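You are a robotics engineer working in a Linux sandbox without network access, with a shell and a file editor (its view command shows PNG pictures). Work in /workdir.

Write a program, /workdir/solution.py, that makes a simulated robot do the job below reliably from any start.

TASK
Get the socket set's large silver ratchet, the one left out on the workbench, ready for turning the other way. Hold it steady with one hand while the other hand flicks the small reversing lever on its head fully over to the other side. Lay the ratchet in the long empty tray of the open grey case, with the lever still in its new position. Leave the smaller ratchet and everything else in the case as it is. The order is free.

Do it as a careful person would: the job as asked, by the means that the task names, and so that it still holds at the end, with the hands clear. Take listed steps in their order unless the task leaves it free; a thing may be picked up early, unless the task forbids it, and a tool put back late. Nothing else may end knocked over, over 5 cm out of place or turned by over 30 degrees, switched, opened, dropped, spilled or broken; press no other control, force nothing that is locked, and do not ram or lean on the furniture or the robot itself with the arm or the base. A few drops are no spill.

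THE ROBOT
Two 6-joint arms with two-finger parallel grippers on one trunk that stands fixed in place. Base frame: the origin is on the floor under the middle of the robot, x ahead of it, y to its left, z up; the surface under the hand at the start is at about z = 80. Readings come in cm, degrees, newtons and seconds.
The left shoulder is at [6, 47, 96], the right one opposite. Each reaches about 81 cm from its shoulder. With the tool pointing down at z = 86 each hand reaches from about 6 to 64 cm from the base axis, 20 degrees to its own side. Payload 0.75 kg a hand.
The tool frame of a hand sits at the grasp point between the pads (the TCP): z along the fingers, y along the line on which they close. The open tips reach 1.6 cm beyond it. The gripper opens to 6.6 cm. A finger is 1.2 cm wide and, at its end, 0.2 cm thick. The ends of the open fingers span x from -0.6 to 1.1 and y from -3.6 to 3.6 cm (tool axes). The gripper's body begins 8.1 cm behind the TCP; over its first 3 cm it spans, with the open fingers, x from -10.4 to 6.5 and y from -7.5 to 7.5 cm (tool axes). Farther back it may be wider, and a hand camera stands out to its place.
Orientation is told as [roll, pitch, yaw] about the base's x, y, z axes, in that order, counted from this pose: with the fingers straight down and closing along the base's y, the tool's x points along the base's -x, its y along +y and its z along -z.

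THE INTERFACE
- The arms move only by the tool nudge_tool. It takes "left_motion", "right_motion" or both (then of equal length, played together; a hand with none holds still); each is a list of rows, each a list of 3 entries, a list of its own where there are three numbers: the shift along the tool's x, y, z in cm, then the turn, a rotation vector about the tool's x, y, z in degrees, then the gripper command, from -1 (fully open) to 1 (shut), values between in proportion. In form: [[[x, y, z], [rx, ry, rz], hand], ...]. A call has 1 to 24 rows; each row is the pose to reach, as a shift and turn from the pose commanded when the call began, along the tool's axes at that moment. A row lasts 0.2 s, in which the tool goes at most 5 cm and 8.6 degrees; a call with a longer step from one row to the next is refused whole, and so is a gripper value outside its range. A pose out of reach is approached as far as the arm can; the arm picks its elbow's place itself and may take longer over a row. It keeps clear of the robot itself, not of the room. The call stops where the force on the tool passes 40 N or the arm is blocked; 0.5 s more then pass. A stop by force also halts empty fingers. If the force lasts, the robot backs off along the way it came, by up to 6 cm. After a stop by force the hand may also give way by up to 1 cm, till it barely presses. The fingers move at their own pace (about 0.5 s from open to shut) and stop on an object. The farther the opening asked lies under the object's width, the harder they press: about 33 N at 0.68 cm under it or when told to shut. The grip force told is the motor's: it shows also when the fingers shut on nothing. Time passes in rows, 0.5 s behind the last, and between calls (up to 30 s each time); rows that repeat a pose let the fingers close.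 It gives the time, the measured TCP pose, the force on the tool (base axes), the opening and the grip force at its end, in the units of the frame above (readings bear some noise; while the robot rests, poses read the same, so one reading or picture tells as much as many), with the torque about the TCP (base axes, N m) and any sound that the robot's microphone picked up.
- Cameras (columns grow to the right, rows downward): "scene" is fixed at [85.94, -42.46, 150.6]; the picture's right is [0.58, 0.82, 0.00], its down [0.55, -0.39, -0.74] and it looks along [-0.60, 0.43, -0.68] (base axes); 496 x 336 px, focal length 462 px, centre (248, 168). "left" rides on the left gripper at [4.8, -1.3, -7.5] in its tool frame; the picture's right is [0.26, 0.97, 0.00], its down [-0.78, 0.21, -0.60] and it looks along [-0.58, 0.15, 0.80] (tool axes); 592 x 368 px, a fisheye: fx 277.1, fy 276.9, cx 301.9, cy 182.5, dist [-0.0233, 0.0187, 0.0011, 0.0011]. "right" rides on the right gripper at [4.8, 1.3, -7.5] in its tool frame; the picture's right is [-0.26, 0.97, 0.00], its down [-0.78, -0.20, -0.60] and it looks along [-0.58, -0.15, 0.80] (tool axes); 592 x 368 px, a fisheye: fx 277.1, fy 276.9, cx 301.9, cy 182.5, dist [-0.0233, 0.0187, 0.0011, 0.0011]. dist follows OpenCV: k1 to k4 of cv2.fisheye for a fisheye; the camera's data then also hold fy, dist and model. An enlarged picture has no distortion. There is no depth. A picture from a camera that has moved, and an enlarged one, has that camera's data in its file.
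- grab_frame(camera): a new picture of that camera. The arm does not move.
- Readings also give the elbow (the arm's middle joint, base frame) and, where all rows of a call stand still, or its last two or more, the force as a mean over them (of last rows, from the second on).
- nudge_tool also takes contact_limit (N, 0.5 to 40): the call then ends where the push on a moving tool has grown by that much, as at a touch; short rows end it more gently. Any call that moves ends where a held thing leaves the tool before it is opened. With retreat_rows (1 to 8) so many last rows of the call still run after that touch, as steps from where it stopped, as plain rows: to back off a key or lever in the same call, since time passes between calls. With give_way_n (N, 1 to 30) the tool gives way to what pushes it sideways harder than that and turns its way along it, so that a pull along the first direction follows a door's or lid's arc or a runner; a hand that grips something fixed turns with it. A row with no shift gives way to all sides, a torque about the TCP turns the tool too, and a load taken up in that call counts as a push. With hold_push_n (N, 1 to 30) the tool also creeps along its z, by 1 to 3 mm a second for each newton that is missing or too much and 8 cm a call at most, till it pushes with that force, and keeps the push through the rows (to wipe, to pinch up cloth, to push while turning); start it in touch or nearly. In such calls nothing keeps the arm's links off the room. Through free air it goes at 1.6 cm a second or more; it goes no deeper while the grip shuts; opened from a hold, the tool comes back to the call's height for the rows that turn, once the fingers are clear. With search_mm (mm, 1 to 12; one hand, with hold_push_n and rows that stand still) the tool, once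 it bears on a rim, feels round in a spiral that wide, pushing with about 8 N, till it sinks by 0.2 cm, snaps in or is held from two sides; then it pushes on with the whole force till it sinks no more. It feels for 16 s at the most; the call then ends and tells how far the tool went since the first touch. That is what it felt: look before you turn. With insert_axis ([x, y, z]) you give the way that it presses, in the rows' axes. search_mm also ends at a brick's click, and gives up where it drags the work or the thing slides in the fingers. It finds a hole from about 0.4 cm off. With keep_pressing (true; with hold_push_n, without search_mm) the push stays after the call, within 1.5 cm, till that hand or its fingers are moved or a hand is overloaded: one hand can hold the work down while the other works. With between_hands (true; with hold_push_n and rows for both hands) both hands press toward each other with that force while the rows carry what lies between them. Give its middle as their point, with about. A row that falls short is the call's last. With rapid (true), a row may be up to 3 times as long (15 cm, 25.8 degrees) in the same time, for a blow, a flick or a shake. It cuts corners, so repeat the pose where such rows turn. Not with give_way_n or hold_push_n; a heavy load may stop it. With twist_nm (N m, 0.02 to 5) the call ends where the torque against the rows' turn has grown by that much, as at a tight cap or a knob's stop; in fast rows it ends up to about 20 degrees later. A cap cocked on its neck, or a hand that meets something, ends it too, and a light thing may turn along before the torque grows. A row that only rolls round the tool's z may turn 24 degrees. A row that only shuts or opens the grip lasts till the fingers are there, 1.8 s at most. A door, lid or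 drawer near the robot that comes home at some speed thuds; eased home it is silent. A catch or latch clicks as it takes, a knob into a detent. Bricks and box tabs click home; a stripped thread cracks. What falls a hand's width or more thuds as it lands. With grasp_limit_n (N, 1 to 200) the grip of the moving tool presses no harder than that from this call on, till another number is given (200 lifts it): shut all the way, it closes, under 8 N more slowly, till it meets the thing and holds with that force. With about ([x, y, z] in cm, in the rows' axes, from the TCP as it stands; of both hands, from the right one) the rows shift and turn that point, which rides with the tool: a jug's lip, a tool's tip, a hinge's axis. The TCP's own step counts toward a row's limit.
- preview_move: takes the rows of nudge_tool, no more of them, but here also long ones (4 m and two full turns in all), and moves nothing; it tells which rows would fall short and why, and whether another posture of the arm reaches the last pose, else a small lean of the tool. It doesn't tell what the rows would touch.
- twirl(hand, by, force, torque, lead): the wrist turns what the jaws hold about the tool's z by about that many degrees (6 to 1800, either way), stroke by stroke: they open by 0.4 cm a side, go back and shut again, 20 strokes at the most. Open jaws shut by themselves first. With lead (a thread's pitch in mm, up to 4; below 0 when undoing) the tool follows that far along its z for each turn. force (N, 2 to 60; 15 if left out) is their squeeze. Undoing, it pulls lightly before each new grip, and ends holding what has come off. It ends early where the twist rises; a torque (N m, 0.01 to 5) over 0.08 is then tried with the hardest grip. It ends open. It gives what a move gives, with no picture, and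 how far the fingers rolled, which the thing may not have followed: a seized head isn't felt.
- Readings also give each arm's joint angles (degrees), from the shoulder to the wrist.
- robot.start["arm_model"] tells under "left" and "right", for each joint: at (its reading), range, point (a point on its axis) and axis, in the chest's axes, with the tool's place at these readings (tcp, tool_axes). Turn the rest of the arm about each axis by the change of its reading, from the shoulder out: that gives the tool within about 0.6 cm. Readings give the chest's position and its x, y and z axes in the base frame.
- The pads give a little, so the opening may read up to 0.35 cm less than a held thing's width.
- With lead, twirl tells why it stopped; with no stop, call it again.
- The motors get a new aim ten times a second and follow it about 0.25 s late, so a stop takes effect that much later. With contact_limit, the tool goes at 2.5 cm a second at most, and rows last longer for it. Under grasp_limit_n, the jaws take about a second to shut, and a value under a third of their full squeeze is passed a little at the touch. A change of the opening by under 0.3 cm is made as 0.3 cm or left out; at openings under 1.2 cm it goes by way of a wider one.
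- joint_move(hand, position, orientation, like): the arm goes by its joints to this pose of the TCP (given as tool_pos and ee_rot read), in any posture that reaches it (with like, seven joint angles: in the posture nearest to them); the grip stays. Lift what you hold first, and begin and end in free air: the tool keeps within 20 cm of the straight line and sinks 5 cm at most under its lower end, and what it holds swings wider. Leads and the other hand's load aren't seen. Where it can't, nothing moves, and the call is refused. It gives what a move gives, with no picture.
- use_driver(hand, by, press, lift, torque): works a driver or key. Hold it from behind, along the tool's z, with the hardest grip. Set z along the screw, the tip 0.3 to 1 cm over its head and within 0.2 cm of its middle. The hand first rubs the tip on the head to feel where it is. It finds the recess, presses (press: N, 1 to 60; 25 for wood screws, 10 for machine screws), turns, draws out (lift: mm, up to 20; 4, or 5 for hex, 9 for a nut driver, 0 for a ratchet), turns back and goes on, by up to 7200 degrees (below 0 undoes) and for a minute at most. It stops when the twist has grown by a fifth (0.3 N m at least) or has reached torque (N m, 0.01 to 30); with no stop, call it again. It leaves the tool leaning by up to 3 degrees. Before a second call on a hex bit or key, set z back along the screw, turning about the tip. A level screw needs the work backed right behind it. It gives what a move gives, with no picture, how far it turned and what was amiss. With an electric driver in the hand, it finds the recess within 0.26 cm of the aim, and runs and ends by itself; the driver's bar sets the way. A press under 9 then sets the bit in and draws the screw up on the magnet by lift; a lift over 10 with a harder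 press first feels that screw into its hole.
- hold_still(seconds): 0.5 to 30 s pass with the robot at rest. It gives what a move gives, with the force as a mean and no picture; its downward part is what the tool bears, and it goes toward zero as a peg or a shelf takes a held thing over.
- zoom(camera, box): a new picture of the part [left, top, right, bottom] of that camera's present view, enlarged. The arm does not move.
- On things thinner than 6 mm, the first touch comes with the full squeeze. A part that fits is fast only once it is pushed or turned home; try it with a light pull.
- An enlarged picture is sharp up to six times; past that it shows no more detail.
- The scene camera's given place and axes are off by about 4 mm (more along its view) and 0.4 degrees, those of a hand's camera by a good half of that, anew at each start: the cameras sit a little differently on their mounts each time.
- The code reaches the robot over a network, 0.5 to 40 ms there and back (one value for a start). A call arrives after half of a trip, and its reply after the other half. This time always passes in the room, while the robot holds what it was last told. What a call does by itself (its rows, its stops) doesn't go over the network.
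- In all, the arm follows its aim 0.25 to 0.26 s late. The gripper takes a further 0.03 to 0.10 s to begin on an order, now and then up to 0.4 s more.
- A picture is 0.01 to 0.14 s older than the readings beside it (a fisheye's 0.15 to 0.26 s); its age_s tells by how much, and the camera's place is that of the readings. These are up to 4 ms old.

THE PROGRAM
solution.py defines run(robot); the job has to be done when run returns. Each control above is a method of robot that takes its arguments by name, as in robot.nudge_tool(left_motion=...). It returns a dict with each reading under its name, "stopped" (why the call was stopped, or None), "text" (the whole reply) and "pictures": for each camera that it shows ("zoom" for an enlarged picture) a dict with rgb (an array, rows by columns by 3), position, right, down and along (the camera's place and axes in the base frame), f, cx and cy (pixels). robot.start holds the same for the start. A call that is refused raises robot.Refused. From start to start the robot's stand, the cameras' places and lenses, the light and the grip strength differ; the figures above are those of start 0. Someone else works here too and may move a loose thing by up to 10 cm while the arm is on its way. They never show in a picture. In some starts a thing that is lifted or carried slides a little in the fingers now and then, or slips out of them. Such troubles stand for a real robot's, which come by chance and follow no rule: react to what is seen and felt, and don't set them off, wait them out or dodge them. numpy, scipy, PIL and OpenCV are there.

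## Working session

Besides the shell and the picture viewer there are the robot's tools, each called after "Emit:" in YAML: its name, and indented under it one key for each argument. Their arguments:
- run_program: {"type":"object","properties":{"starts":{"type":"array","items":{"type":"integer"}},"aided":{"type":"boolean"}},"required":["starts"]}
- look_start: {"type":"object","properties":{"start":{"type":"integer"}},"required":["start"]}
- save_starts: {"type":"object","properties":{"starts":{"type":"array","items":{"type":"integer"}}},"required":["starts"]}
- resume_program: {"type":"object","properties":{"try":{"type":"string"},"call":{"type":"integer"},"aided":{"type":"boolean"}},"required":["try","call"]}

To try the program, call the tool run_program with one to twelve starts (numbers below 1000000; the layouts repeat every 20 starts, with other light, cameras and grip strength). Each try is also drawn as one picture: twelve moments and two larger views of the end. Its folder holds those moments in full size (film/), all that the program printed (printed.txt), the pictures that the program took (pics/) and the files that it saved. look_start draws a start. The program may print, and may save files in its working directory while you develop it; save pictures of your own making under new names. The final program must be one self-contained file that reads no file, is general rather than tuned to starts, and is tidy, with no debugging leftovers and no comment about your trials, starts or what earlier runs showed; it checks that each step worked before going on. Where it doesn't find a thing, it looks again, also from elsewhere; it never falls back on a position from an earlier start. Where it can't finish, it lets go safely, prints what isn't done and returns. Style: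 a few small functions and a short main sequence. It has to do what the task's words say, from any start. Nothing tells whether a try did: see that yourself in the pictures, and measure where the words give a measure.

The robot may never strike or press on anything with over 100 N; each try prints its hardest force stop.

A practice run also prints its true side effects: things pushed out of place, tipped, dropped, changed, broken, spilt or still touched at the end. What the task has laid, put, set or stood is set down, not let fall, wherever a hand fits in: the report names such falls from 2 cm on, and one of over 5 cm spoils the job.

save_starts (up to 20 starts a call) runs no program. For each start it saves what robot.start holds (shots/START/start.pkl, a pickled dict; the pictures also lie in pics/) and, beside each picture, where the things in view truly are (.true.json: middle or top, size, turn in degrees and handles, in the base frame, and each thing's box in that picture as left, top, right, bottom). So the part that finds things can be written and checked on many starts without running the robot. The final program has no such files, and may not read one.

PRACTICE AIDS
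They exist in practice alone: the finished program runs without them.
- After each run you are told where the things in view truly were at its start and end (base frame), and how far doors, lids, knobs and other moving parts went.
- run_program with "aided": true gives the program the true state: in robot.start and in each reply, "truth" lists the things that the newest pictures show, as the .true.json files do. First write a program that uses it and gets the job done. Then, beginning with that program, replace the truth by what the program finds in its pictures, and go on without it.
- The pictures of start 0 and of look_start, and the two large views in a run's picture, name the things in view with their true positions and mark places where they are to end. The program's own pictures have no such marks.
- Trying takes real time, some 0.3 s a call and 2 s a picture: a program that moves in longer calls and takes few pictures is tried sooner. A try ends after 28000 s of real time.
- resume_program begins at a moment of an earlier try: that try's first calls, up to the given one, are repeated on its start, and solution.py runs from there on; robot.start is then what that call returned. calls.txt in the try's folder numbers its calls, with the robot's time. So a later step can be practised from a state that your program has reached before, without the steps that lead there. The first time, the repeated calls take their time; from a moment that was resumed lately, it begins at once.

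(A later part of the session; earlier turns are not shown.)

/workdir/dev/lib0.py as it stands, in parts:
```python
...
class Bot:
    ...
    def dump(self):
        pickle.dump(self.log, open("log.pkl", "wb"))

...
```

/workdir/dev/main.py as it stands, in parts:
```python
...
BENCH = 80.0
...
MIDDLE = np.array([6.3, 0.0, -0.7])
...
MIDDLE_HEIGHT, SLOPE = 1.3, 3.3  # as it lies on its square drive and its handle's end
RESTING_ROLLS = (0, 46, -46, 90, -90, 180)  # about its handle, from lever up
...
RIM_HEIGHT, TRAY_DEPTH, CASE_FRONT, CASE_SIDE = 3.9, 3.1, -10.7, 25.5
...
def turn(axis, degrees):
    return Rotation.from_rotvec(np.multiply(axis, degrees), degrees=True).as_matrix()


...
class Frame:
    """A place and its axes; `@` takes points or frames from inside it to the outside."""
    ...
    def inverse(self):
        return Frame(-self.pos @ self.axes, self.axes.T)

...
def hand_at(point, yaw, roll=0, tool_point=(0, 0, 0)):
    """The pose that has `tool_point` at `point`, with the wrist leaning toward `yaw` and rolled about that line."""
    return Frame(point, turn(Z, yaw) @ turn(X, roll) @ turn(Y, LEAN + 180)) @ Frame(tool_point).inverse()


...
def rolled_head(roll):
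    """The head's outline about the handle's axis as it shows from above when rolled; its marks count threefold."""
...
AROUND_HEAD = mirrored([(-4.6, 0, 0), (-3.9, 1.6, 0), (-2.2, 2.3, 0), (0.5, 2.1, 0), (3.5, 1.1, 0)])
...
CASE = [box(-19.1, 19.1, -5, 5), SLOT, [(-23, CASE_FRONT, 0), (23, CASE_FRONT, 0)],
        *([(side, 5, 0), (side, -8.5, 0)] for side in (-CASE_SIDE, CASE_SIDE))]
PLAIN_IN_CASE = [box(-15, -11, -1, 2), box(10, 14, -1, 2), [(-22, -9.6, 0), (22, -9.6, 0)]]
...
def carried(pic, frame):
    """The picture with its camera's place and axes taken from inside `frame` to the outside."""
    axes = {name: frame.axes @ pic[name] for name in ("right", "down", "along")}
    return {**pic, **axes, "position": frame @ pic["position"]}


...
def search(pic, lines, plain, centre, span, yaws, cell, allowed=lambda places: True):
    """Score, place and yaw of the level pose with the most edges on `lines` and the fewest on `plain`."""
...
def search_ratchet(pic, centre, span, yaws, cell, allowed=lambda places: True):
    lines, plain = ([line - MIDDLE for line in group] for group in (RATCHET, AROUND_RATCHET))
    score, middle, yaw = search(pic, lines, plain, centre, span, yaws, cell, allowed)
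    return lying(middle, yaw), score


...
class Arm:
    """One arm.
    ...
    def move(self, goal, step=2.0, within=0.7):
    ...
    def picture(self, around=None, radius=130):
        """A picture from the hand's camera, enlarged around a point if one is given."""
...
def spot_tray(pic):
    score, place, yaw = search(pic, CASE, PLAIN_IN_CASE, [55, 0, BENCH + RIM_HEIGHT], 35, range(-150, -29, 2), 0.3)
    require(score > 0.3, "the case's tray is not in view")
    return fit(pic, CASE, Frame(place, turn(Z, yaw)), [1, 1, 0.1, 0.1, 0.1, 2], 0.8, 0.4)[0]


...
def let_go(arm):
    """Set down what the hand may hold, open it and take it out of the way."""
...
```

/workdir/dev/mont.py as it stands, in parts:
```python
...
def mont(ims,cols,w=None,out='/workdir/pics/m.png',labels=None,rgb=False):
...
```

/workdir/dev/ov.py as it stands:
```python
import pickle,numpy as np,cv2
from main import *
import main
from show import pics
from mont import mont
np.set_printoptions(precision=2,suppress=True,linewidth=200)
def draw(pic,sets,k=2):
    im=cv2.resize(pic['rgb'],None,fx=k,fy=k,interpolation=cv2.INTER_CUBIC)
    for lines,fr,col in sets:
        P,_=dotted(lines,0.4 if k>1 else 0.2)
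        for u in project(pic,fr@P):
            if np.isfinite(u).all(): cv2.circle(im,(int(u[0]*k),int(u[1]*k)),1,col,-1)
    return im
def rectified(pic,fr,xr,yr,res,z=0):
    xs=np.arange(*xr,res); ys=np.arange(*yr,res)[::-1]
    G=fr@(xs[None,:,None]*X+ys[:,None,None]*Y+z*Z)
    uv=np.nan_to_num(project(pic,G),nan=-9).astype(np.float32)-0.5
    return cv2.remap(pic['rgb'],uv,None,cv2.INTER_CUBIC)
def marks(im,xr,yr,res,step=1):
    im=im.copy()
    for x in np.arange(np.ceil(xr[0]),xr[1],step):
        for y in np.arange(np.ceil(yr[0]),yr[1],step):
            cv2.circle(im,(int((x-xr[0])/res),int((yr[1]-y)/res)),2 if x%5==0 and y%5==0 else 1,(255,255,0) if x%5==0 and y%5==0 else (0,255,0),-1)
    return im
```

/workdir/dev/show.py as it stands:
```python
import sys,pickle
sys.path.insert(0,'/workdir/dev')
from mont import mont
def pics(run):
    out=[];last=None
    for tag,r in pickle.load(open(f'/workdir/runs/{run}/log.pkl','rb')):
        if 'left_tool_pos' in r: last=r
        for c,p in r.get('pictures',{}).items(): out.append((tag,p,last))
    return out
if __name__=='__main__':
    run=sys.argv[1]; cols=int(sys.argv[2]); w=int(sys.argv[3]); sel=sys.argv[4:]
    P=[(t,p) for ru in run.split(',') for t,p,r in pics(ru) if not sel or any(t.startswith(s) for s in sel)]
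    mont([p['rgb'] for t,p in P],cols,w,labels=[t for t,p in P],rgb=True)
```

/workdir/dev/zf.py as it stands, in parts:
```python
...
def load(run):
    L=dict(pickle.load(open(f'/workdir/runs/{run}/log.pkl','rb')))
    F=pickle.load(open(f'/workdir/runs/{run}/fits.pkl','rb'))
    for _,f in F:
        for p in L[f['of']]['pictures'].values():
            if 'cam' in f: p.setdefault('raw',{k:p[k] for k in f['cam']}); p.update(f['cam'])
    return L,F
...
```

```bash
cd /workdir; ls runs | tail -15; ls runs/023_start107; ls runs/023_start107/pics | head -150 | tr '\n' ' '; cat runs/023_start107/printed.txt; cat dev/data.py; cat dev/r5.py; cat dev/rollset.py; cat dev/dbg.py; cat dev/exp3.py
```

```text
022_start40
022_start42
022_start43
022_start45
022_start48
023_start100
023_start101
023_start102
023_start103
023_start104
023_start105
023_start106
023_start107
023_start108
023_start109
calls.txt
film
film.png
pics
printed.txt
solution.py
000_left.json 000_left.png 000_right.json 000_right.png 000_scene.json 000_scene.png 009_scene.json 009_scene.png 012_right.json 012_right.png 014_right.json 014_right.png 015_zoom.json 015_zoom.png 018_right.json 018_right.png 020_right.json 020_right.png 040_right.json 040_right.png 044_zoom.json 044_zoom.png 046_zoom.json 046_zoom.png 048_zoom.json 048_zoom.png 051_zoom.json 051_zoom.png 060_zoom.json 060_zoom.png 077_zoom.json 077_zoom.png 088_right.json 088_right.png 089_zoom.json 089_zoom.png 092_right.json 092_right.png 094_right.json 094_right.png 097_right.json 097_right.png 099_right.json 099_right.png 121_right.json 121_right.png 134_scene.json 134_scene.png 136_right.json 136_right.png 139_right.json 139_right.png 140_zoom.json 140_zoom.png 142_right.json 142_right.png 144_right.json 144_right.png 147_right.json 147_right.png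 149_right.json 149_right.png 169_right.json 169_right.png 181_scene.json 181_scene.png 183_right.json 183_right.png 187_right.json 187_right.png 188_zoom.json 188_zoom.png 191_right.json 191_right.png 195_right.json 195_right.png 208_scene.json 208_scene.png 214_right.json 214_right.png 217_right.json 217_right.png 219_right.json 219_right.png 224_scene.json 224_scene.png 227_right.json 227_right.png 229_right.json 229_right.png 232_right.json 232_right.png 233_zoom.json 233_zoom.png 235_right.json 235_right.png 237_right.json 237_right.png 239_right.json 239_right.png 245_scene.json 245_scene.png 248_right.json 248_right.png 250_right.json 250_right.png 253_right.json 253_right.png 254_zoom.json 254_zoom.png 256_right.json 256_right.png 261_scene.json 261_scene.png 264_right.json 264_right.png 266_right.json 266_right.png 268_right.json 268_right.png 269_zoom.json 269_zoom.png 272_right.json 272_right.png 277_scene.json 277_scene.png 280_right.json 280_right.png 282_right.json 282_right.png 284_right.json 284_right.png 285_zoom.json 285_zoom.png 288_right.json 288_right.png A step failed: the ratchet has slipped out of the hand
A step failed: the ratchet has slipped out of the hand
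As the ratchet lies now, the lever cannot be made out; it was over when last seen.
A step failed: the right hand does not get to its place
A step failed: the tray is nowhere to be seen
As the ratchet lies now, the lever is out of sight; it was over when last seen.
A step failed: the ratchet has been moved
A step failed: the ratchet has been moved
A step failed: the ratchet has been moved
A step failed: the ratchet is not where it was seen
Not done: the lever and the tray.
from zf import *
import glob
def toolof(r,side): return Frame(r[side+'_tool_pos'],Rotation.from_euler('xyz',r[side+'_ee_rot'],degrees=True).as_matrix()@turn(Y,180))
def shots(run):
    """all hand pictures: dict(tag,side,pic,tool,width,truth,fits)"""
    log=pickle.load(open(f'/workdir/runs/{run}/log.pkl','rb')); F=pickle.load(open(f'/workdir/runs/{run}/fits.pkl','rb'))
    out=[];last=None;T={}
    for tag,r in log:
        if 'left_tool_pos' in r: last=r
        for t in r.get('truth') or []: T={**T,t['name']:t}
        side='left' if 'left' in tag else 'right' if 'right' in tag else None
        if side:
            out.append(dict(tag=tag,side=side,pic=list(r['pictures'].values())[0],tool=toolof(last,side),width=last[side+'_gripper_width'],T=T,
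                fits=[(f['fit'][0],Frame(f['fit'][1],f['fit'][2])) for _,f in F if f['of']==tag]))
    return out
def true_ratchet(T):
    l=T['large ratchet reversing lever']; z=np.array(l['axis'],float); z/=np.linalg.norm(z)
    x=turn(Z,T['large ratchet']['yaw'])@X; x[2]=-(x[:2]@z[:2])/z[2]; x/=np.linalg.norm(x)
    return Frame(l['pivot'],np.c_[x,np.cross(z,x),z])
from ov import *
import time
S=pickle.load(open('rollset.pkl','rb'))
for i,s in enumerate(S):
    t=time.time(); r,f=match_roll(s['pic'],s['est']); t=time.time()-t
    try: a=lever_angle(s['pic'],f)
    except Trouble: a=None
    try: b=lever_angle(s['pic'],see_head(s['pic'],s['est']))
    except Trouble: b=None
    print(i,round(s['roll']),r,'lever',s['lever'],a,b,f'{t:.2f}')
from zf import *
import glob
def rollset():
    out=[]
    for d in sorted(glob.glob('/workdir/runs/*')):
        run=d.split('/')[-1]
        if int(run[:3])<14: continue
        try:
            log=pickle.load(open(d+'/log.pkl','rb')); F=pickle.load(open(d+'/fits.pkl','rb'))
        except Exception as e: continue
        T={}; fits={}
        for _,f in F: fits.setdefault(f['of'],[]).append(f)
        est=None; truly=None; lastpic=None
        for tag,r in log:
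            for t in r.get('truth') or []: T={**T,t['name']:t}
            if tag.endswith('right') and tag in fits:
                f=fits[tag][-1]
                if len(f['fit'][0])==len(RATCHET):
                    est=Frame(f['fit'][1],f['fit'][2]); raw=r['pictures']['right']; cam=f.get('cam'); lastpic={**raw,**(cam or {})}
            if tag.endswith('rightz') and est is not None and cam:
                p=dict(r['pictures']['zoom'])
                A=np.array([raw[k] for k in('right','down','along')]).T; B=np.array([cam[k] for k in('right','down','along')]).T
                R=B@np.linalg.inv(A)
                for k in('right','down','along'): p[k]=R@np.array(p[k])
                p['position']=np.array(cam['position'])+R@(np.array(p['position'])-raw['position'])
                l=T.get('large ratchet reversing lever'); t=T.get('large ratchet')
                if not t: continue
                ax=np.array(l['axis']); yv=turn(Z,t['yaw'])@Y
                roll=np.degrees(np.arctan2(-ax@yv,ax[2]))
                out.append(dict(run=run,tag=tag,pic=p,wide=lastpic,est=est,roll=roll,tilt=t['tilt'],lever=l['now'],truth=t,l=l))
    return out
if __name__=='__main__':
    S=rollset(); pickle.dump(S,open('rollset.pkl','wb'))
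    for i,s in enumerate(S): print(i,s['run'],s['tag'],round(s['roll']),s['tilt'],s['lever'],s['est'].pos,s['pic']['rgb'].shape)


import pickle as _pickle
np.set_printoptions(precision=2, suppress=True, linewidth=200)
_notes = []


def _note(*a):
    _notes.append(f"{len(_log):3d} " + " ".join(str(x) for x in a))


class _Logged:
    def __init__(self, robot):
        self._robot, self.start, self.Refused, self.seen = robot, robot.start, robot.Refused, {}

    def __getattr__(self, name):
        def call(**kw):
            r = getattr(self._robot, name)(**kw)
            keep = dict(r); keep["args"] = kw
            _log.append((f"{len(_log)}{kw.get('camera', '')}" + ("z" if name == "zoom" else ""), keep))
            for t in r.get("truth") or []:
                s = None
                if t["name"] == "large ratchet": s = f"TRUE ratchet {t['centre']} {t['yaw']} {t['tilt']} {t['foot_top_z']}"
                if t["name"] == "socket set case": s = f"TRUE case {t['centre']} {t['yaw']}"
                if t["name"] == "large ratchet reversing lever": s = f"TRUE lever {t['pivot']} {t['axis']} {t['now']}"
                if s and self.seen.get(t["name"]) != s and name != "nudge_tool":
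                    self.seen[t["name"]] = s; _note(s)
            extra = [(k, v) for k, v in r.items() if k in ("heard",) or "reach" in k or "clear" in k or "short" in k]
            if r["stopped"] or extra: _note("!!", r["stopped"], extra)
            return r
        return call


def _fmt(v):
    if isinstance(v, Frame): return f"<{v.pos} yaw {v.yaw:.1f} n {v.axes[:2, 2]}>"
    if isinstance(v, tuple): return " ".join(_fmt(x) for x in v)
    if isinstance(v, dict): return ""
    if isinstance(v, (float, np.floating)): return f"{v:.2f}"
    return str(v)


def _wrap(name):
    f = globals()[name]
    def g(*a, **k):
        try:
            r = f(*a, **k)
        except Trouble as e:
            _note(name, "TROUBLE", e); raise
        extra = ""
        if name == "see_head" and "tip" in _state: extra = f"tip at {(r @ beside_lever(-1)).inverse() @ (_state['arm'].tool @ _state['tip'])}"
        if name == "see_fingertip": _state["tip"] = r; _state["arm"] = a[0]
        if name == "see_tray": extra = f"skew {rotation_vector(a[0].skew.axes)}"
        if name == "fit": _log.append((f"fit", {"fit": (a[1], r[0].pos, r[0].axes), "cam": {k: v for k, v in a[0].items() if k in ("position", "right", "down", "along")}, "of": next(t for t, x in _log[::-1] if any(p["rgb"] is a[0]["rgb"] for p in x.get("pictures", {}).values()))})); _fits.append(_log.pop())
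        if name != "search" or a[1] is CASE or (a[1] is HEAD and r[0] > 0.4): _note(name, _fmt(r) if name != "see_head" else "", extra)
        return r
    globals()[name] = g


_state, _log, _fits = {}, [], []
for _n in "match_roll fit search search_ratchet spot_tray see_tray least_roll lever_angle see_head see_fingertip land_fingertip grasp work_place transfer reverse_lever release let_go".split():
    if _n in globals(): _wrap(_n)
_move, _fingers, _touch = Arm.glide, Arm.fingers, Arm.touch_down


def _m(self, goal, *a, **k):
    _move(self, goal, *a, **k)
    _note("   ", self.side, "at", self.tool.pos, "miss", self.tool.pos - goal.pos, "lag", self.command - self.joints, "F", _log[-1][1][self.side + "_wrist_force"], "w", self.width)


def _f(self, w, *a, **k):
    r = _fingers(self, w, *a, **k)
    _note("   ", self.side, "fingers", round(w, 2), self.width, r[self.side + "_gripper_force"], self.tool.pos, r[self.side + "_wrist_force"])
    return r


def _t(self, *a, **k):
    r = _touch(self, *a, **k)
    _note("touch", self.side, r, self.tool.pos, "lowest", _fmt(a[0]))
    return r


Arm.glide, Arm.fingers, Arm.touch_down = _m, _f, _t
_run = run


def run(robot):
    _log.append(("start", robot.start))
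    try:
        _run(_Logged(robot))
    finally:
        _pickle.dump(_log, open("log.pkl", "wb"))
        _pickle.dump(_fits, open("fits.pkl", "wb"))
        open("notes.txt", "w").write("\n".join(_notes) + "\n")

_job, _once = do_job, []
def do_job(robot, holder, flicker, lever, any_side_up):
    if not _once:
        _once.append(1)
        tray, ratchet = survey(robot, holder)
        way = 1 if int(robot.start["pictures"]["scene"]["f"] * 100) % 2 else -1
        place = work_place(flicker, ratchet, tray)
        ratchet = transfer(holder, ratchet, place, tray, RIGHTING_ROLLS[::way])
        print("tipped", way, inspect(holder, ratchet, lever))
    return _job(robot, holder, flicker, lever, any_side_up)
```

```bash
cd /workdir; grep -n "" runs/023_start107/calls.txt | sed -n '150,330p' | cut -c1-170
```

```text
150:150 187.9 s nudge_tool
151:151 189.3 s nudge_tool
152:152 192.2 s nudge_tool
153:153 193.4 s nudge_tool
154:154 193.4 s grab_frame
155:155 198.5 s nudge_tool
156:156 198.6 s grab_frame
157:157 204.2 s nudge_tool
158:158 205.6 s nudge_tool
159:159 205.6 s grab_frame
160:160 205.8 s zoom
161:161 211.4 s nudge_tool
162:162 212.7 s nudge_tool
163:163 212.8 s grab_frame
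164:164 218.3 s nudge_tool
165:165 220.0 s nudge_tool
166:166 220.0 s grab_frame
167:167 221.0 s nudge_tool
168:168 221.7 s nudge_tool
169:169 222.7 s nudge_tool
170:170 223.7 s nudge_tool
171:171 224.7 s nudge_tool
172:172 225.8 s nudge_tool
173:173 226.8 s nudge_tool
174:174 227.8 s nudge_tool
175:175 228.8 s nudge_tool
176:176 229.8 s nudge_tool
177:177 230.9 s nudge_tool
178:178 231.0 s grab_frame
179:179 232.4 s nudge_tool
180:180 233.3 s nudge_tool
181:181 234.5 s nudge_tool
182:182 239.9 s nudge_tool
183:183 242.4 s nudge_tool
184:184 242.5 s grab_frame
185:185 245.1 s nudge_tool
186:186 245.1 s grab_frame
187:187 249.0 s nudge_tool
188:188 249.0 s grab_frame
189:189 250.3 s nudge_tool
190:190 251.4 s nudge_tool
191:191 254.0 s nudge_tool
192:192 255.1 s nudge_tool
193:193 255.2 s grab_frame
194:194 260.3 s nudge_tool
195:195 261.4 s nudge_tool
196:196 261.5 s grab_frame
197:197 265.9 s nudge_tool
198:198 266.0 s grab_frame
199:199 270.5 s nudge_tool
200:200 270.5 s grab_frame
201:201 270.8 s zoom
202:202 272.9 s nudge_tool
203:203 273.0 s grab_frame
204:204 275.6 s nudge_tool
205:205 275.6 s grab_frame
206:206 278.6 s nudge_tool
207:207 278.6 s grab_frame
208:208 279.7 s nudge_tool
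209:209 280.9 s nudge_tool
210:210 285.8 s nudge_tool
211:211 287.0 s nudge_tool
212:212 287.0 s grab_frame
213:213 292.1 s nudge_tool
214:214 293.3 s nudge_tool
215:215 293.3 s grab_frame
216:216 297.8 s nudge_tool
217:217 297.8 s grab_frame
218:218 302.3 s nudge_tool
219:219 302.4 s grab_frame
220:220 302.7 s zoom
221:221 306.1 s nudge_tool
222:222 306.1 s grab_frame
223:223 307.2 s nudge_tool
224:224 308.4 s nudge_tool
225:225 313.2 s nudge_tool
226:226 314.3 s nudge_tool
227:227 314.3 s grab_frame
228:228 319.4 s nudge_tool
229:229 320.6 s nudge_tool
230:230 320.6 s grab_frame
231:231 325.1 s nudge_tool
232:232 325.1 s grab_frame
233:233 329.6 s nudge_tool
234:234 329.6 s grab_frame
235:235 329.9 s zoom
236:236 333.2 s nudge_tool
237:237 333.2 s grab_frame
238:238 334.4 s nudge_tool
239:239 335.5 s nudge_tool
240:240 340.3 s nudge_tool
241:241 341.4 s nudge_tool
242:242 341.5 s grab_frame
243:243 346.6 s nudge_tool
244:244 347.7 s nudge_tool
245:245 347.8 s grab_frame
246:246 352.2 s nudge_tool
247:247 352.3 s grab_frame
248:248 356.8 s nudge_tool
249:249 356.8 s grab_frame
250:250 357.1 s zoom
251:251 360.6 s nudge_tool
252:252 360.6 s grab_frame
253:253 361.7 s nudge_tool
254:254 362.9 s nudge_tool
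255:255 367.6 s nudge_tool
256:256 368.8 s nudge_tool
```

```bash
cd /workdir/dev; cat zf.py; cat ov.py; cat mont.py; cat ed.py; cat ../runs/023_start107/pics/181_scene.json | head -40; cat ../runs/023_start107/pics/188_zoom.json | tr -d '\n '
```

```text
"""zf.py run:idx,idx ... -> overlay of logged fits on zoom pictures"""
import sys
from ov import *
def load(run):
    L=dict(pickle.load(open(f'/workdir/runs/{run}/log.pkl','rb')))
    F=pickle.load(open(f'/workdir/runs/{run}/fits.pkl','rb'))
    for _,f in F:
        for p in L[f['of']]['pictures'].values():
            if 'cam' in f: p.setdefault('raw',{k:p[k] for k in f['cam']}); p.update(f['cam'])
    return L,F
if __name__=='__main__':
    ims=[];lab=[]
    for arg in sys.argv[3:]:
        run,_,sel=arg.partition(':')
        L,F=load(run)
        tags=[t for t in L if t.endswith('z')]
        tags=[tags[int(i)] for i in sel.split(',')] if sel else tags
        for t in tags:
            pic=L[t]['pictures']['zoom']
            sets=[(f['fit'][0],Frame(f['fit'][1],f['fit'][2]),(0,255,0)) for _,f in F if f['of']==t]
            ims.append(draw(pic,sets,1)); lab.append(run[4:]+' '+t)
    mont(ims,int(sys.argv[1]),int(sys.argv[2]),labels=lab,rgb=True)
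import pickle,numpy as np,cv2
from main import *
import main
from show import pics
from mont import mont
np.set_printoptions(precision=2,suppress=True,linewidth=200)
def draw(pic,sets,k=2):
    im=cv2.resize(pic['rgb'],None,fx=k,fy=k,interpolation=cv2.INTER_CUBIC)
    for lines,fr,col in sets:
        P,_=dotted(lines,0.4 if k>1 else 0.2)
        for u in project(pic,fr@P):
            if np.isfinite(u).all(): cv2.circle(im,(int(u[0]*k),int(u[1]*k)),1,col,-1)
    return im
def rectified(pic,fr,xr,yr,res,z=0):
    xs=np.arange(*xr,res); ys=np.arange(*yr,res)[::-1]
    G=fr@(xs[None,:,None]*X+ys[:,None,None]*Y+z*Z)
    uv=np.nan_to_num(project(pic,G),nan=-9).astype(np.float32)-0.5
    return cv2.remap(pic['rgb'],uv,None,cv2.INTER_CUBIC)
def marks(im,xr,yr,res,step=1):
    im=im.copy()
    for x in np.arange(np.ceil(xr[0]),xr[1],step):
        for y in np.arange(np.ceil(yr[0]),yr[1],step):
            cv2.circle(im,(int((x-xr[0])/res),int((yr[1]-y)/res)),2 if x%5==0 and y%5==0 else 1,(255,255,0) if x%5==0 and y%5==0 else (0,255,0),-1)
    return im
import sys,cv2,numpy as np
def mont(ims,cols,w=None,out='/workdir/pics/m.png',labels=None,rgb=False):
    ims=[cv2.imread(i) if isinstance(i,str) else (i[...,::-1] if rgb and i.ndim==3 else i) for i in ims]
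    ims=[cv2.cvtColor(i,cv2.COLOR_GRAY2BGR) if i.ndim==2 else i for i in ims]
    if w: ims=[cv2.resize(i,(w,int(i.shape[0]*w/i.shape[1])),interpolation=cv2.INTER_AREA if i.shape[1]>w else cv2.INTER_CUBIC) for i in ims]
    H=max(i.shape[0] for i in ims);W=max(i.shape[1] for i in ims)
    rows=-(-len(ims)//cols)
    M=np.zeros((rows*H,cols*W,3),np.uint8)
    for k,i in enumerate(ims):
        M[k//cols*H:k//cols*H+i.shape[0],k%cols*W:k%cols*W+i.shape[1]]=i
        if labels: cv2.putText(M,str(labels[k]),(k%cols*W+4,k//cols*H+14),0,0.45,(0,255,0),1)
    cv2.imwrite(out,M)
if __name__=='__main__':
    mont(sys.argv[3:],int(sys.argv[1]),int(sys.argv[2]),labels=[s.split('/')[-1][:-4] for s in sys.argv[3:]])
import re
class Ed:
    def __init__(s,f='main.py'): s.f=f; s.s=open(f).read()
    def rep(s,a,b,n=1):
        assert s.s.count(a)>=1,a
        if n==1: assert s.s.count(a)==1,a
        s.s=s.s.replace(a,b)
    def fun(s,name,new):
        m=re.search(r'^def '+name+r'\(.*?(?=^\n\n(?:def |class |# ---)|\Z)',s.s,re.S|re.M)
        assert m,name
        s.s=s.s[:m.start()]+(new.strip('\n')+'\n' if new else '')+s.s[m.end()+(0 if new else 2):]
    def save(s): open(s.f,'w').write(s.s)
{"position": [141.67, 3.93, 152.15], "right": [-0.0222, 0.9998, 0.0], "down": [0.5067, 0.0112, -0.8621], "along": [-0.8619, -0.0191, -0.5068], "f": 461.6, "cx": 248.0, "cy": 168.0, "age_s": 0.048}{"position":[19.93,23.47,103.36],"right":[0.9469,-0.2424,0.2116],"down":[-0.1604,-0.9256,-0.343],"along":[0.279,0.2908,-0.9152],"f":1251.3,"cx":582.4,"cy":334.1,"age_s":0.177}
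```

View /workdir/runs/023_start107/pics/181_scene.png

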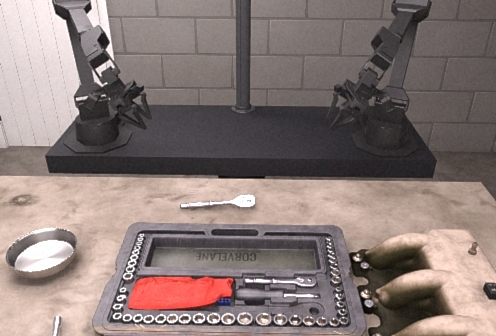

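```bash
cd /workdir/dev; cat > f1.py <<'E'
from ov import *
import json,glob
from PIL import Image
def loadpic(p):
    d=json.load(open(p+'.json')); d={k:(np.array(v) if isinstance(v,list) and k!='dist' else v) for k,v in d.items()}
    d['rgb']=np.array(Image.open(p+'.png').convert('RGB')); return d
def roll_scores(pic, ratchet):
    axis = ratchet @ Frame(MIDDLE * Z)
    _, y, z = axis.inverse() @ pic["position"]
    aside = np.degrees(np.arctan2(-y, z))
    view = axis @ Frame([0, 0, 0], turn(X, aside))
    pic = carried(pic, view.inverse())
    return {roll: search(pic, rolled_head(roll - aside), AROUND_HEAD, 0 * Z, 0.8, (-3, 0, 3), 0.04)[0] for roll in RESTING_ROLLS}
def hit(pic,px,z):
    r=pic['along']+pic['right']*(px[0]-pic['cx'])/pic['f']+pic['down']*(px[1]-pic['cy'])/pic['f']
    return pic['position']+r*(z-pic['position'][2])/r[2]
if __name__=='__main__':
    S=pickle.load(open('rollset.pkl','rb'))
    print('true',np.sort([max(roll_scores(s['pic'],s['est']).values()) for s in S]))
    print('shifted 8',np.sort([max(roll_scores(s['pic'],s['est']@Frame(3.5*X)).values()) for s in S[::3]]))
    for n in (188,233,254,269,285):
        pic=loadpic(f'/workdir/runs/023_start107/pics/{n}_zoom')
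        h,w=pic['rgb'].shape[:2]
        out=[]
        for yaw in range(-130,-40,10):
            p=hit(pic,(w/2,h/2),82)
            out.append(max(roll_scores(pic,Frame(p,turn(Z,yaw))).values()))
        print(n,np.array(out))
E
python f1.py
```

```text
true [0.3  0.35 0.37 0.38 0.39 0.39 0.39 0.39 0.39 0.4  0.4  0.41 0.41 0.41 0.42 0.42 0.43 0.43 0.43 0.43 0.44 0.44 0.45 0.45 0.48 0.48 0.49 0.51 0.51 0.53 0.54 0.54 0.54 0.56 0.56 0.56 0.56 0.57 0.57
 0.58 0.58 0.64 0.65 0.66 0.67 0.68 0.69 0.69 0.72 0.73 0.76]
shifted 8 [0.06 0.06 0.1  0.1  0.1  0.1  0.1  0.11 0.11 0.11 0.12 0.12 0.13 0.14 0.15 0.19 0.2 ]
188 [-0.02  0.02  0.08  0.16  0.16  0.12  0.05  0.03 -0.07]
233 [-0.05 -0.02 -0.01  0.    0.05  0.01 -0.01 -0.05 -0.  ]
254 [-0.06 -0.04  0.03  0.07  0.06 -0.   -0.03 -0.03 -0.05]
269 [-0.07 -0.03  0.05  0.05  0.03  0.05 -0.02 -0.03 -0.05]
285 [-0.05  0.   -0.    0.01  0.03  0.1  -0.01 -0.05 -0.04]
```

```bash
cd /workdir/dev; cat > sceneset.py <<'E'
from zf import *
import glob
out=[]
for d in sorted(glob.glob('/workdir/runs/*')):
    run=d.split('/')[-1]
    if int(run[:3])<8: continue
    try: log=pickle.load(open(d+'/log.pkl','rb'))
    except Exception as e: continue
    T={}; n=0
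    for tag,r in log:
        tr=r.get('truth') or []
        for t in tr: T={**T,t['name']:t}
        if tag.endswith('scene'):
            n+=1
            t=next((t for t in tr if t['name']=='large ratchet'),None)
            if n>1 and t:
                l=T.get('large ratchet reversing lever')
                ax=np.array(l['axis']); yv=turn(Z,t['yaw'])@Y
                out.append(dict(run=run,tag=tag,pic=r['pictures']['scene'],truth=t,case=T['socket set case'],roll=np.degrees(np.arctan2(-ax@yv,ax[2]))))
pickle.dump(out,open('sceneset.pkl','wb'))
for i,s in enumerate(out): print(i,s['run'],s['tag'],round(s['roll']),s['truth']['centre'],s['truth']['yaw'],s['pic']['position'])
E
python sceneset.py; ls ../shots | tr '\n' ' '; ls ../shots/0 ../shots/0/pics
```

```text
0 009_start0 47scene 0 [34.6, -14.1, 81.3] -80.0 [ 85.94 -42.46 150.6 ]
1 009_start0 90scene 0 [34.7, -13.9, 81.3] -80.0 [ 85.94 -42.46 150.6 ]
2 009_start3 45scene 0 [34.6, -9.1, 81.3] -81.0 [103.02  14.75 135.77]
3 009_start3 86scene 0 [34.8, -8.9, 81.3] -81.0 [103.02  14.75 135.77]
4 009_start4 47scene 0 [39.6, -9.2, 81.3] -81.0 [103.98  -4.32 146.25]
5 009_start4 89scene 0 [39.6, -9.1, 81.3] -83.0 [103.98  -4.32 146.25]
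6 009_start5 45scene 0 [34.6, -14.1, 81.3] -81.0 [ 82.59  23.75 152.82]
7 009_start5 84scene 0 [34.9, -13.8, 81.3] -82.0 [ 82.59  23.75 152.82]
8 009_start7 45scene 0 [39.4, -4.3, 81.3] -79.0 [103.47 -32.07 135.26]
9 009_start7 86scene 0 [39.3, -3.9, 81.3] -79.0 [103.47 -32.07 135.26]
10 009_start8 42scene 0 [34.6, -9.1, 81.3] -81.0 [ 80.7   24.12 156.93]
11 009_start8 79scene 0 [34.3, -8.9, 81.3] -80.0 [ 80.7   24.12 156.93]
12 009_start9 46scene 0 [39.4, -9.3, 81.3] -80.0 [101.63 -34.3  139.71]
13 009_start9 188scene -46 [41.7, -9.7, 81.2] -86.0 [101.63 -34.3  139.71]
14 010_start4 75scene 0 [39.6, -9.4, 81.3] -81.0 [103.98  -4.32 146.25]
15 010_start7 102scene 178 [40.4, -4.5, 80.9] -92.0 [103.47 -32.07 135.26]
16 010_start7 163scene 161 [61.8, -4.5, 81.7] -90.0 [103.47 -32.07 135.26]
17 010_start7 199scene 161 [64.6, -4.6, 81.7] -83.0 [103.47 -32.07 135.26]
18 010_start7 218scene 161 [64.6, -4.6, 81.7] -83.0 [103.47 -32.07 135.26]
19 010_start7 237scene 161 [64.6, -4.6, 81.7] -83.0 [103.47 -32.07 135.26]
20 010_start7 272scene 178 [65.3, -4.5, 81.7] -88.0 [103.47 -32.07 135.26]
21 010_start7 318scene 178 [63.1, -4.1, 81.7] -88.0 [103.47 -32.07 135.26]
22 010_start9 121scene 0 [39.3, -9.4, 81.3] -80.0 [101.63 -34.3  139.71]
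23 014_start11 93scene 46 [40.5, -9.7, 81.2] -93.0 [ 95.    -0.47 150.22]
24 014_start7 100scene 45 [44.4, -4.3, 81.2] -91.0 [103.47 -32.07 135.26]
25 014_start7 144scene 178 [47.5, -4.9, 80.9] -102.0 [103.47 -32.07 135.26]
26 018_start27 101scene 178 [40.8, -4.6, 80.9] -86.0 [121.17  29.84 173.98]
27 018_start41 40scene 46 [43.4, -19.9, 81.2] -79.0 [ 92.57 -17.49 162.43]
28 018_start41 140scene 46 [43.9, -9.7, 81.2] -80.0 [ 92.57 -17.49 162.43]
29 018_start41 185scene 46 [44.1, -9.4, 81.2] -79.0 [ 92.57 -17.49 162.43]
30 018_start41 231scene 46 [44.6, -9.2, 81.2] -78.0 [ 92.57 -17.49 162.43]
31 018_start41 274scene 46 [44.7, -8.9, 81.2] -78.0 [ 92.57 -17.49 162.43]
32 018_start41 319scene 46 [45.0, -8.7, 81.2] -78.0 [ 92.57 -17.49 162.43]
33 018_start41 366scene 46 [45.0, -8.7, 81.2] -78.0 [ 92.57 -17.49 162.43]
34 018_start7 103scene -46 [47.8, -5.5, 81.2] -86.0 [103.47 -32.07 135.26]
35 019_start6 71scene 46 [41.9, -20.9, 81.2] -81.0 [111.7    3.82 138.52]
36 020_start4 39scene 46 [37.6, -9.2, 81.2] -81.0 [103.98  -4.32 146.25]
37 020_start4 74scene 46 [36.5, -9.2, 81.2] -79.0 [103.98  -4.32 146.25]
38 020_start4 248scene 46 [40.5, -4.6, 81.2] -82.0 [103.98  -4.32 146.25]
39 020_start4 281scene 46 [40.5, -4.6, 81.2] -82.0 [103.98  -4.32 146.25]
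40 020_start4 299scene 46 [40.5, -4.6, 81.2] -82.0 [103.98  -4.32 146.25]
41 020_start4 330scene 46 [40.5, -4.6, 81.2] -82.0 [103.98  -4.32 146.25]
42 020_start4 349scene 46 [40.5, -4.6, 81.2] -82.0 [103.98  -4.32 146.25]
43 020_start6 51scene 90 [45.0, -15.3, 81.3] -77.0 [111.7    3.82 138.52]
44 020_start6 307scene 46 [45.5, -14.5, 81.2] -83.0 [111.7    3.82 138.52]
45 020_start6 335scene 46 [45.5, -14.5, 81.2] -83.0 [111.7    3.82 138.52]
46 020_start6 362scene 46 [45.5, -14.5, 81.2] -83.0 [111.7    3.82 138.52]
47 020_start6 391scene 46 [45.5, -14.5, 81.2] -83.0 [111.7    3.82 138.52]
48 020_start6 420scene 46 [45.5, -14.5, 81.2] -83.0 [111.7    3.82 138.52]
49 021_start46 47scene -46 [46.2, -20.5, 81.2] -89.0 [ 89.43 -55.83 150.63]
50 021_start61 152scene 45 [50.7, -9.3, 81.2] -94.0 [ 79.23  21.54 162.01]
51 022_start40 60scene 46 [34.6, -15.6, 81.2] -79.0 [ 92.13   4.11 151.78]
52 022_start40 207scene 178 [39.3, -15.8, 80.9] -91.0 [ 92.13   4.11 151.78]
53 022_start42 61scene 46 [39.3, -4.1, 81.2] -79.0 [ 91.88 -20.82 155.33]
54 022_start43 55scene 46 [33.8, -9.1, 81.2] -79.0 [ 82.14  10.96 160.65]
55 022_start45 55scene 46 [32.9, -13.0, 81.2] -77.0 [ 91.47 -23.93 150.95]
56 022_start48 65scene 46 [32.8, -8.5, 81.2] -75.0 [ 89.75  -1.79 156.31]
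0 1 10 11 12 13 14 15 16 17 18 19 2 20 21 22 23 24 25 26 27 28 29 3 30 31 32 33 34 35 36 37 38 39 4 5 6 7 8 9 ../shots/0:
pics
start.pkl

../shots/0/pics:
000_left.json
000_left.png
000_left.true.json
000_right.json
000_right.png
000_right.true.json
000_scene.json
000_scene.png
000_scene.true.json
```

```bash
cd /workdir/dev; cat > f2.py <<'E'
from f1 import *
from multiprocessing import Pool
def allset():
    S=[dict(name=s['run']+s['tag'],pic=s['pic'],at=np.array(s['truth']['centre']),roll=s['roll']) for s in pickle.load(open('sceneset.pkl','rb'))]
    S=[s for i,s in enumerate(S) if i not in (1,3,5,7,9,11,18,19,30,31,32,33,39,40,41,42,45,46,47,48)]
    for n in (134,181,208,224,245,261,277):
        S.append(dict(name=f'107_{n}',pic=loadpic(f'/workdir/runs/023_start107/pics/{n}_scene'),at=np.array([39.5,-4.8,81.2]),roll=-46))
    for n in range(40):
        T=json.load(open(f'/workdir/shots/{n}/pics/000_scene.true.json'))
        T=T if isinstance(T,list) else T.get('things') or T.get('truth')
        t=[t for t in T if t['name']=='large ratchet']
        if t: S.append(dict(name=f'shot{n}',pic=loadpic(f'/workdir/shots/{n}/pics/000_scene'),at=np.array(t[0]['centre']),roll=0))
    return S
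def one(s):
    pic=s['pic']
    try: tray=spot_tray(pic)
    except Trouble: return s['name'],None
    res=[]
    height,length,near,far=(-RIM_HEIGHT, 28, -34, -11.5)
    for mode in (0,1):
        def allowed(places):
            along, across, _ = np.moveaxis(tray.inverse() @ places, -1, 0)
            close=np.linalg.norm((places-s['at'])[...,:2],axis=-1)<3
            far_=np.linalg.norm((places-s['at'])[...,:2],axis=-1)>6
            return (np.abs(along) < length) & (near < across) & (across < far) & (close if mode==0 else far_)
        centre = tray @ [0, (near + far) / 2, height + MIDDLE_HEIGHT]
        r, score = search_ratchet(pic, centre, length, range(-160, 1, 4), 0.25, allowed)
        res.append((round(float(score),2),np.round((tray.inverse()@(r@MIDDLE))[:2],1),round(r.yaw)))
    return s['name'],round(s['roll']),res
if __name__=='__main__':
    with Pool(8) as p:
        for r in p.imap(one,allset()): print(*r)
E
nproc; OMP_NUM_THREADS=1 python f2.py | sed 's/array//g'
```

```text
2
009_start047scene 0 [(0.4, ([  3.2, -22.7]), -80), (0.17, ([-17.5, -12.1]), -100)]
009_start345scene 0 [(0.4, ([  4.3, -23.2]), -76), (0.16, ([-15.3, -13.3]), -96)]
009_start447scene 0 [(0.44, ([  4.2, -23. ]), -80), (0.21, ([-20.2, -13.7]), -88)]
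009_start545scene 0 [(0.43, ([  4.5, -22.7]), -80), (0.2, ([ 17.7, -12.5]), -84)]
009_start745scene 0 [(0.42, ([  3.3, -23.5]), -76), (0.18, ([-22.5, -13.6]), -92)]
009_start842scene 0 [(0.46, ([  4.5, -22.5]), -76), (0.19, ([ 17.2, -12.2]), -84)]
009_start946scene 0 [(0.42, ([  3.5, -23.2]), -76), (0.16, ([ -7.5, -13.8]), -88)]
009_start9188scene -46 [(0.35, ([  4.5, -20.5]), -84), (0.16, ([-22.5, -13.4]), -92)]
010_start475scene 0 [(0.47, ([  4.2, -23. ]), -76), (0.21, ([-20.2, -13.7]), -88)]
010_start7102scene 178 [(0.45, ([  4.2, -21.7]), -92), (0.18, ([-18. , -13.1]), -100)]
010_start7163scene 161 [(-0.0, ([ 28.1, -50.6]), -160), (0.18, ([-18. , -13.1]), -100)]
010_start7199scene 161 [(-0.0, ([ 28.1, -50.7]), -160), (0.18, ([-22.8, -13.6]), -92)]
010_start7272scene 178 [(-0.0, ([ 28.1, -50.6]), -160), (0.18, ([-22.8, -13.6]), -92)]
010_start7318scene 178 [(-0.0, ([ 28.1, -50.7]), -160), (0.18, ([-22.8, -13.6]), -92)]
010_start9121scene 0 [(0.41, ([  3.5, -23.5]), -76), (0.16, ([-18.1, -12.6]), -100)]
014_start1193scene 46 [(0.41, ([  4.8, -16.8]), -92), (0.21, ([-20.4, -13.4]), -88)]
014_start7100scene 45 [(0.41, ([  3.7, -18. ]), -88), (0.18, ([-22.8, -13.6]), -92)]
014_start7144scene 178 [(0.36, ([  4.7, -14.7]), -100), (0.18, ([-22.5, -13.6]), -92)]
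018_start27101scene 178 [(0.47, ([  5. , -21.5]), -84), (0.18, ([ -0.5, -13.5]), -88)]
018_start4140scene 46 [(0.42, ([  4.8, -23.5]), -80), (0.19, ([  4.7, -12.5]), -88)]
018_start41140scene 46 [(0.44, ([ -5.2, -23. ]), -80), (0.19, ([ 18.2, -12.5]), -88)]
018_start41185scene 46 [(0.44, ([ -5.5, -22.8]), -80), (0.19, ([  4.2, -12.5]), -88)]
018_start7103scene -46 [(0.35, ([  5.2, -14.5]), -84), (0.18, ([-22.5, -13.6]), -92)]
019_start671scene 46 [(0.28, ([  6.2, -25.3]), -76), (0.16, ([-20. , -13.7]), -92)]
020_start439scene 46 [(0.35, ([  4.2, -24.8]), -80), (0.21, ([-20. , -13.7]), -88)]
020_start474scene 46 [(0.37, ([  4., -26.]), -76), (0.21, ([-19. , -13.7]), -88)]
020_start4248scene 46 [(0.38, ([ -0.5, -22. ]), -80), (0.21, ([-20. , -13.7]), -88)]
020_start651scene 90 [(0.31, ([  0.5, -22.5]), -72), (0.15, ([-19.5, -13.9]), -88)]
020_start6307scene 46 [(0.37, ([ -0.2, -21.7]), -80), (0.17, ([-20.2, -13.7]), -92)]
021_start4647scene -46 [(0.39, ([  5.3, -21. ]), -88), (0.16, ([ 19.1, -12.2]), -80)]
021_start61152scene 45 [(0.42, ([ -5.5, -16.3]), -92), (0.18, ([ 17.7, -12.5]), -88)]
022_start4060scene 46 [(0.36, ([  5.8, -22.5]), -76), (0.17, ([ -5.7, -13.2]), -88)]
022_start40207scene 178 [(0.47, ([  6. , -17.5]), -88), (0.16, ([-18. , -13.2]), -88)]
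022_start4261scene 46 [(0.36, ([  4. , -22.7]), -80), (0.16, ([-21.8, -12.5]), -92)]
022_start4355scene 46 [(0.37, ([  4. , -23.3]), -80), (0.19, ([  5.3, -12.8]), -88)]
022_start4555scene 46 [(0.39, ([  2.8, -24. ]), -76), (0.17, ([  8.2, -13.2]), -88)]
022_start4865scene 46 [(0.35, ([  3.5, -24.3]), -76), (0.16, ([ 18. , -12.3]), -84)]
107_134 -46 [(0.29, ([  5., -24.]), -76), (0.2, ([-15.3, -13.8]), -96)]
107_181 -46 [(0.23, ([  5.3, -23. ]), -84), (0.19, ([-15.5, -13.5]), -96)]
107_208 -46 [(0.22, ([  5.3, -23. ]), -84), (0.2, ([-15.5, -13.5]), -96)]
107_224 -46 [(0.23, ([  5.3, -23. ]), -84), (0.19, ([-15.3, -13.8]), -96)]
107_245 -46 [(0.23, ([  5.3, -23. ]), -84), (0.2, ([-15.5, -13.8]), -96)]
107_261 -46 [(0.22, ([  5.3, -23. ]), -84), (0.19, ([-15.5, -13.5]), -96)]
107_277 -46 [(0.23, ([  5.3, -23. ]), -84), (0.19, ([-15.3, -13.8]), -96)]
shot0 0 [(0.39, ([  3.7, -22.7]), -80), (0.17, ([-17.5, -12.1]), -100)]
shot1 0 [(0.33, ([  3.3, -23.5]), -76), (0.21, ([-17.5, -13.3]), -96)]
shot2 0 [(0.45, ([  4.3, -23. ]), -76), (0.22, ([-20.3, -13.8]), -88)]
shot3 0 [(0.41, ([  4.8, -23.5]), -76), (0.17, ([-15.3, -13.3]), -96)]
shot4 0 [(0.49, ([  4.5, -23. ]), -76), (0.21, ([-20. , -13.7]), -88)]
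shot5 0 [(0.46, ([  4.8, -23. ]), -76), (0.2, ([ 17.7, -12.2]), -84)]
shot6 0 [(0.48, ([  4.7, -23. ]), -76), (0.16, ([-11.7, -14. ]), -88)]
shot7 0 [(0.42, ([  3.5, -23.2]), -76), (0.18, ([-18.3, -13.1]), -100)]
shot8 0 [(0.49, ([  4.7, -22.7]), -76), (0.19, ([ 17.5, -12.2]), -84)]
shot9 0 [(0.42, ([  3.5, -23.2]), -76), (0.15, ([ -7.5, -13.8]), -88)]
shot10 0 [(0.45, ([  2.5, -22.5]), -80), (0.15, ([-23.5, -11.8]), -88)]
shot11 0 [(0.5, ([  4.5, -23. ]), -76), (0.2, ([ -5.9, -13.5]), -88)]
shot12 0 [(0.48, ([  4. , -22.5]), -80), (0.2, ([ -3. , -12.3]), -88)]
shot13 0 [(0.41, ([  4., -23.]), -76), (0.22, ([-16.9, -13.1]), -96)]
shot14 0 [(0.45, ([  4.5, -22.7]), -76), (0.24, ([ -7. , -13.5]), -88)]
shot15 0 [(0.31, ([  5. , -22.5]), -80), (0.24, ([  0. , -11.5]), -88)]
shot16 0 [(0.47, ([  4. , -22.5]), -80), (0.16, ([  7.8, -12.3]), -88)]
shot17 0 [(0.43, ([  4.2, -23.5]), -76), (0.19, ([ -6.5, -13.7]), -80)]
shot18 0 [(0.4, ([  5.7, -22.7]), -76), (0.2, ([ 17. , -12.4]), -88)]
shot19 0 [(0.28, ([  4.5, -23.5]), -76), (0.2, ([-17. , -13.8]), -96)]
shot20 0 [(0.48, ([  4.7, -23. ]), -76), (0.18, ([-18.7, -13.5]), -88)]
shot21 0 [(0.43, ([  3.7, -23.5]), -76), (0.24, ([ -7. , -13.7]), -88)]
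shot22 0 [(0.51, ([  4.7, -22.5]), -76), (0.2, ([ 17.7, -12.2]), -88)]
shot23 0 [(0.39, ([  5. , -22.5]), -80), (0.18, ([ 17.8, -12. ]), -84)]
shot24 0 [(0.34, ([  4., -23.]), -80), (0.19, ([  7.5, -12.8]), -88)]
shot25 0 [(0.37, ([  3.7, -23.3]), -76), (0.13, ([-18.2, -12.2]), -100)]
shot26 0 [(0.39, ([  4., -23.]), -76), (0.16, ([  2.5, -12.8]), -88)]
shot27 0 [(0.49, ([  4.8, -23.2]), -76), (0.2, ([ -6.3, -13.5]), -88)]
shot28 0 [(0.44, ([  4.5, -23.2]), -76), (0.18, ([-21.1, -13.6]), -92)]
shot29 0 [(0.33, ([  4. , -23.2]), -76), (0.18, ([-17.1, -12.9]), -100)]
shot30 0 [(0.44, ([  4.3, -23.2]), -76), (0.17, ([-17. , -12.3]), -100)]
shot31 0 [(0.41, ([  4. , -23.2]), -76), (0.21, ([  0.5, -13.5]), -88)]
shot32 0 [(0.53, ([  4.5, -23. ]), -76), (0.22, ([-19. , -13.6]), -88)]
shot33 0 [(0.43, ([  5.5, -22.7]), -76), (0.21, ([ 17.5, -12.2]), -84)]
shot34 0 [(0.49, ([  4.7, -22.8]), -76), (0.18, ([ 17.8, -12. ]), -84)]
shot35 0 [(0.4, ([  2.5, -22.2]), -80), (0.17, ([-12.5, -11.5]), -80)]
shot36 0 [(0.38, ([  2.7, -23. ]), -80), (0.17, ([-27.8, -30.9]), -96)]
shot37 0 [(0.45, ([  4.5, -23. ]), -76), (0.19, ([ 18. , -12.4]), -84)]
shot38 0 [(0.35, ([  3.8, -23.2]), -76), (0.17, ([-22. , -12.8]), -92)]
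shot39 0 [(0.44, ([  5.7, -22.2]), -80), (0.25, ([ -0.6, -11.5]), -88)]
```

```bash
cd /workdir/dev; cat > f3.py <<'E'
from f1 import *
P='/workdir/runs/023_start107/pics/'
ims=[]
for n in ('208_scene','214_right','217_right','219_right','183_right','187_right'):
    pic=loadpic(P+n)
    s=search(pic, CASE, PLAIN_IN_CASE, [55, 0, BENCH + RIM_HEIGHT], 35, range(-150, -29, 2), 0.3)
    print(n,pic['position'],s)
    ims.append(draw(pic,[(CASE,Frame(s[1],turn(Z,s[2])),(0,255,0))],1))
mont(ims,3,560,rgb=True)
E
python f3.py
```

```text
208_scene [141.67   3.93 152.15] (np.float32(0.4903275), array([63.1, -1.2, 83.9]), -90)
214_right [ 44.17 -14.8  112.76] (np.float32(0.17609817), array([24.4, 11.7, 83.9]), -90)
217_right [ 43.13  -0.55 114.72] (np.float32(0.13544506), array([60.7, 12. , 83.9]), -96)
219_right [ 44.21 -28.92 112.78] (np.float32(0.15505269), array([25.3, -2.1, 83.9]), -90)
183_right [ 57.48  -7.23 102.57] (np.float32(0.24490222), array([61.3,  0.3, 83.9]), -92)
187_right [ 19.93  23.47 103.36] (np.float32(0.15255968), array([72.1, 30.3, 83.9]), -150)
```

View /workdir/pics/m.png

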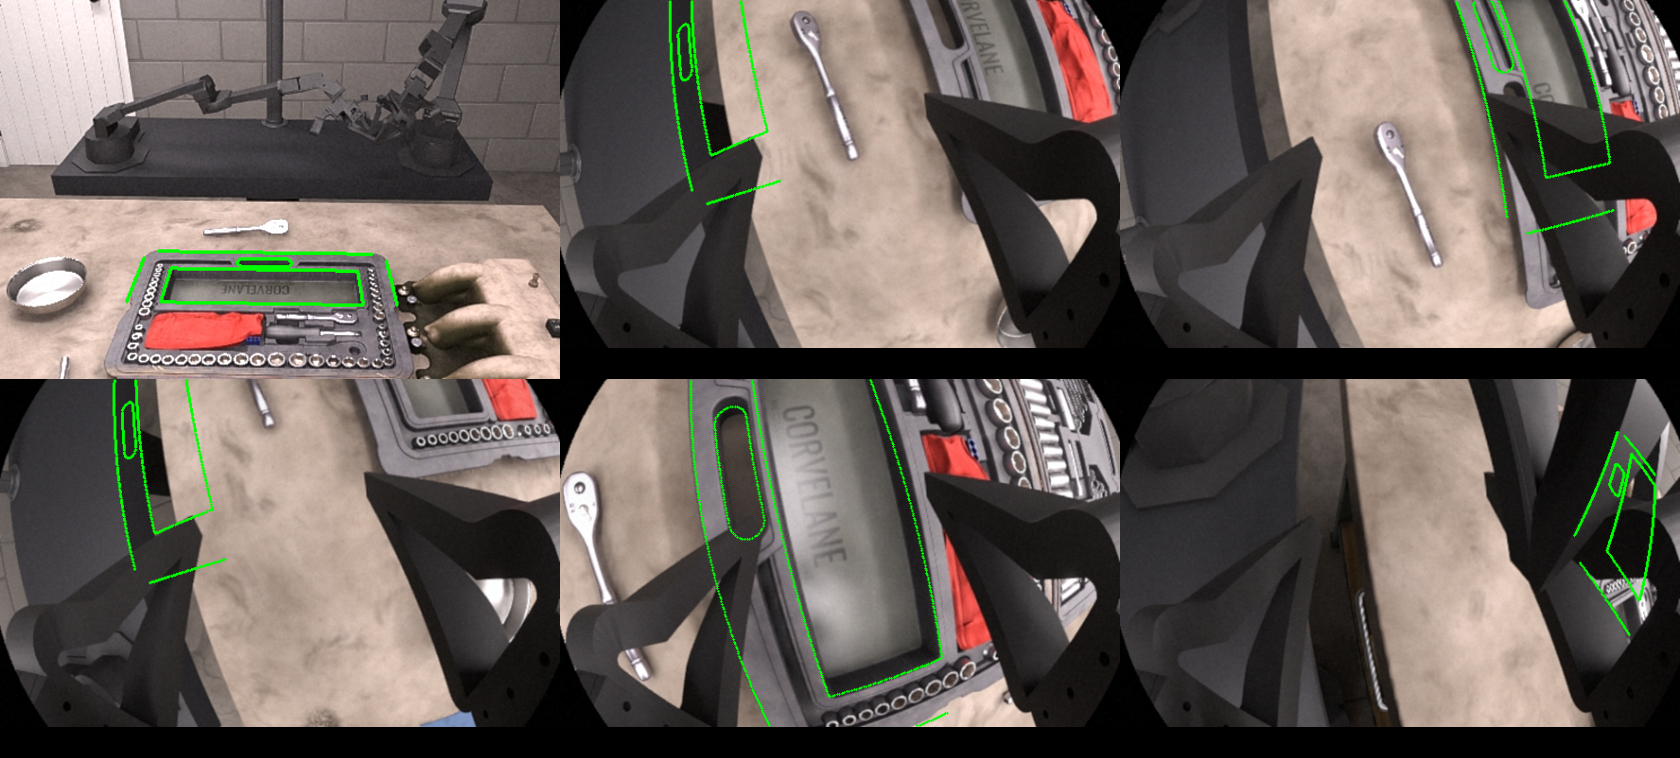

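```bash
cd /workdir/dev; cat > exp5.py <<'E'

def _run(robot):
    holder, flicker = Arm(robot, "right"), Arm(robot, "left")
    let_go(flicker); let_go(holder)
    P=[]
    for x,y,z,roll in ((52,-20,24,20),(52,-6,22,20),(46,-20,24,25),(46,-6,24,25),(42,-14,24,0),(42,0,24,0),(42,-28,24,0)):
        try: holder.move(hand_at([x,y,BENCH+z],-90,roll),within=2.0)
        except Trouble as e: print(x,y,e)
        P.append(((x,y,z,roll),holder.picture()))
    _pickle.dump(P,open('views.pkl','wb'))
    let_go(holder)
E
cat main.py dbg.py exp5.py > ../solution.py
```

```text
(no output)
```

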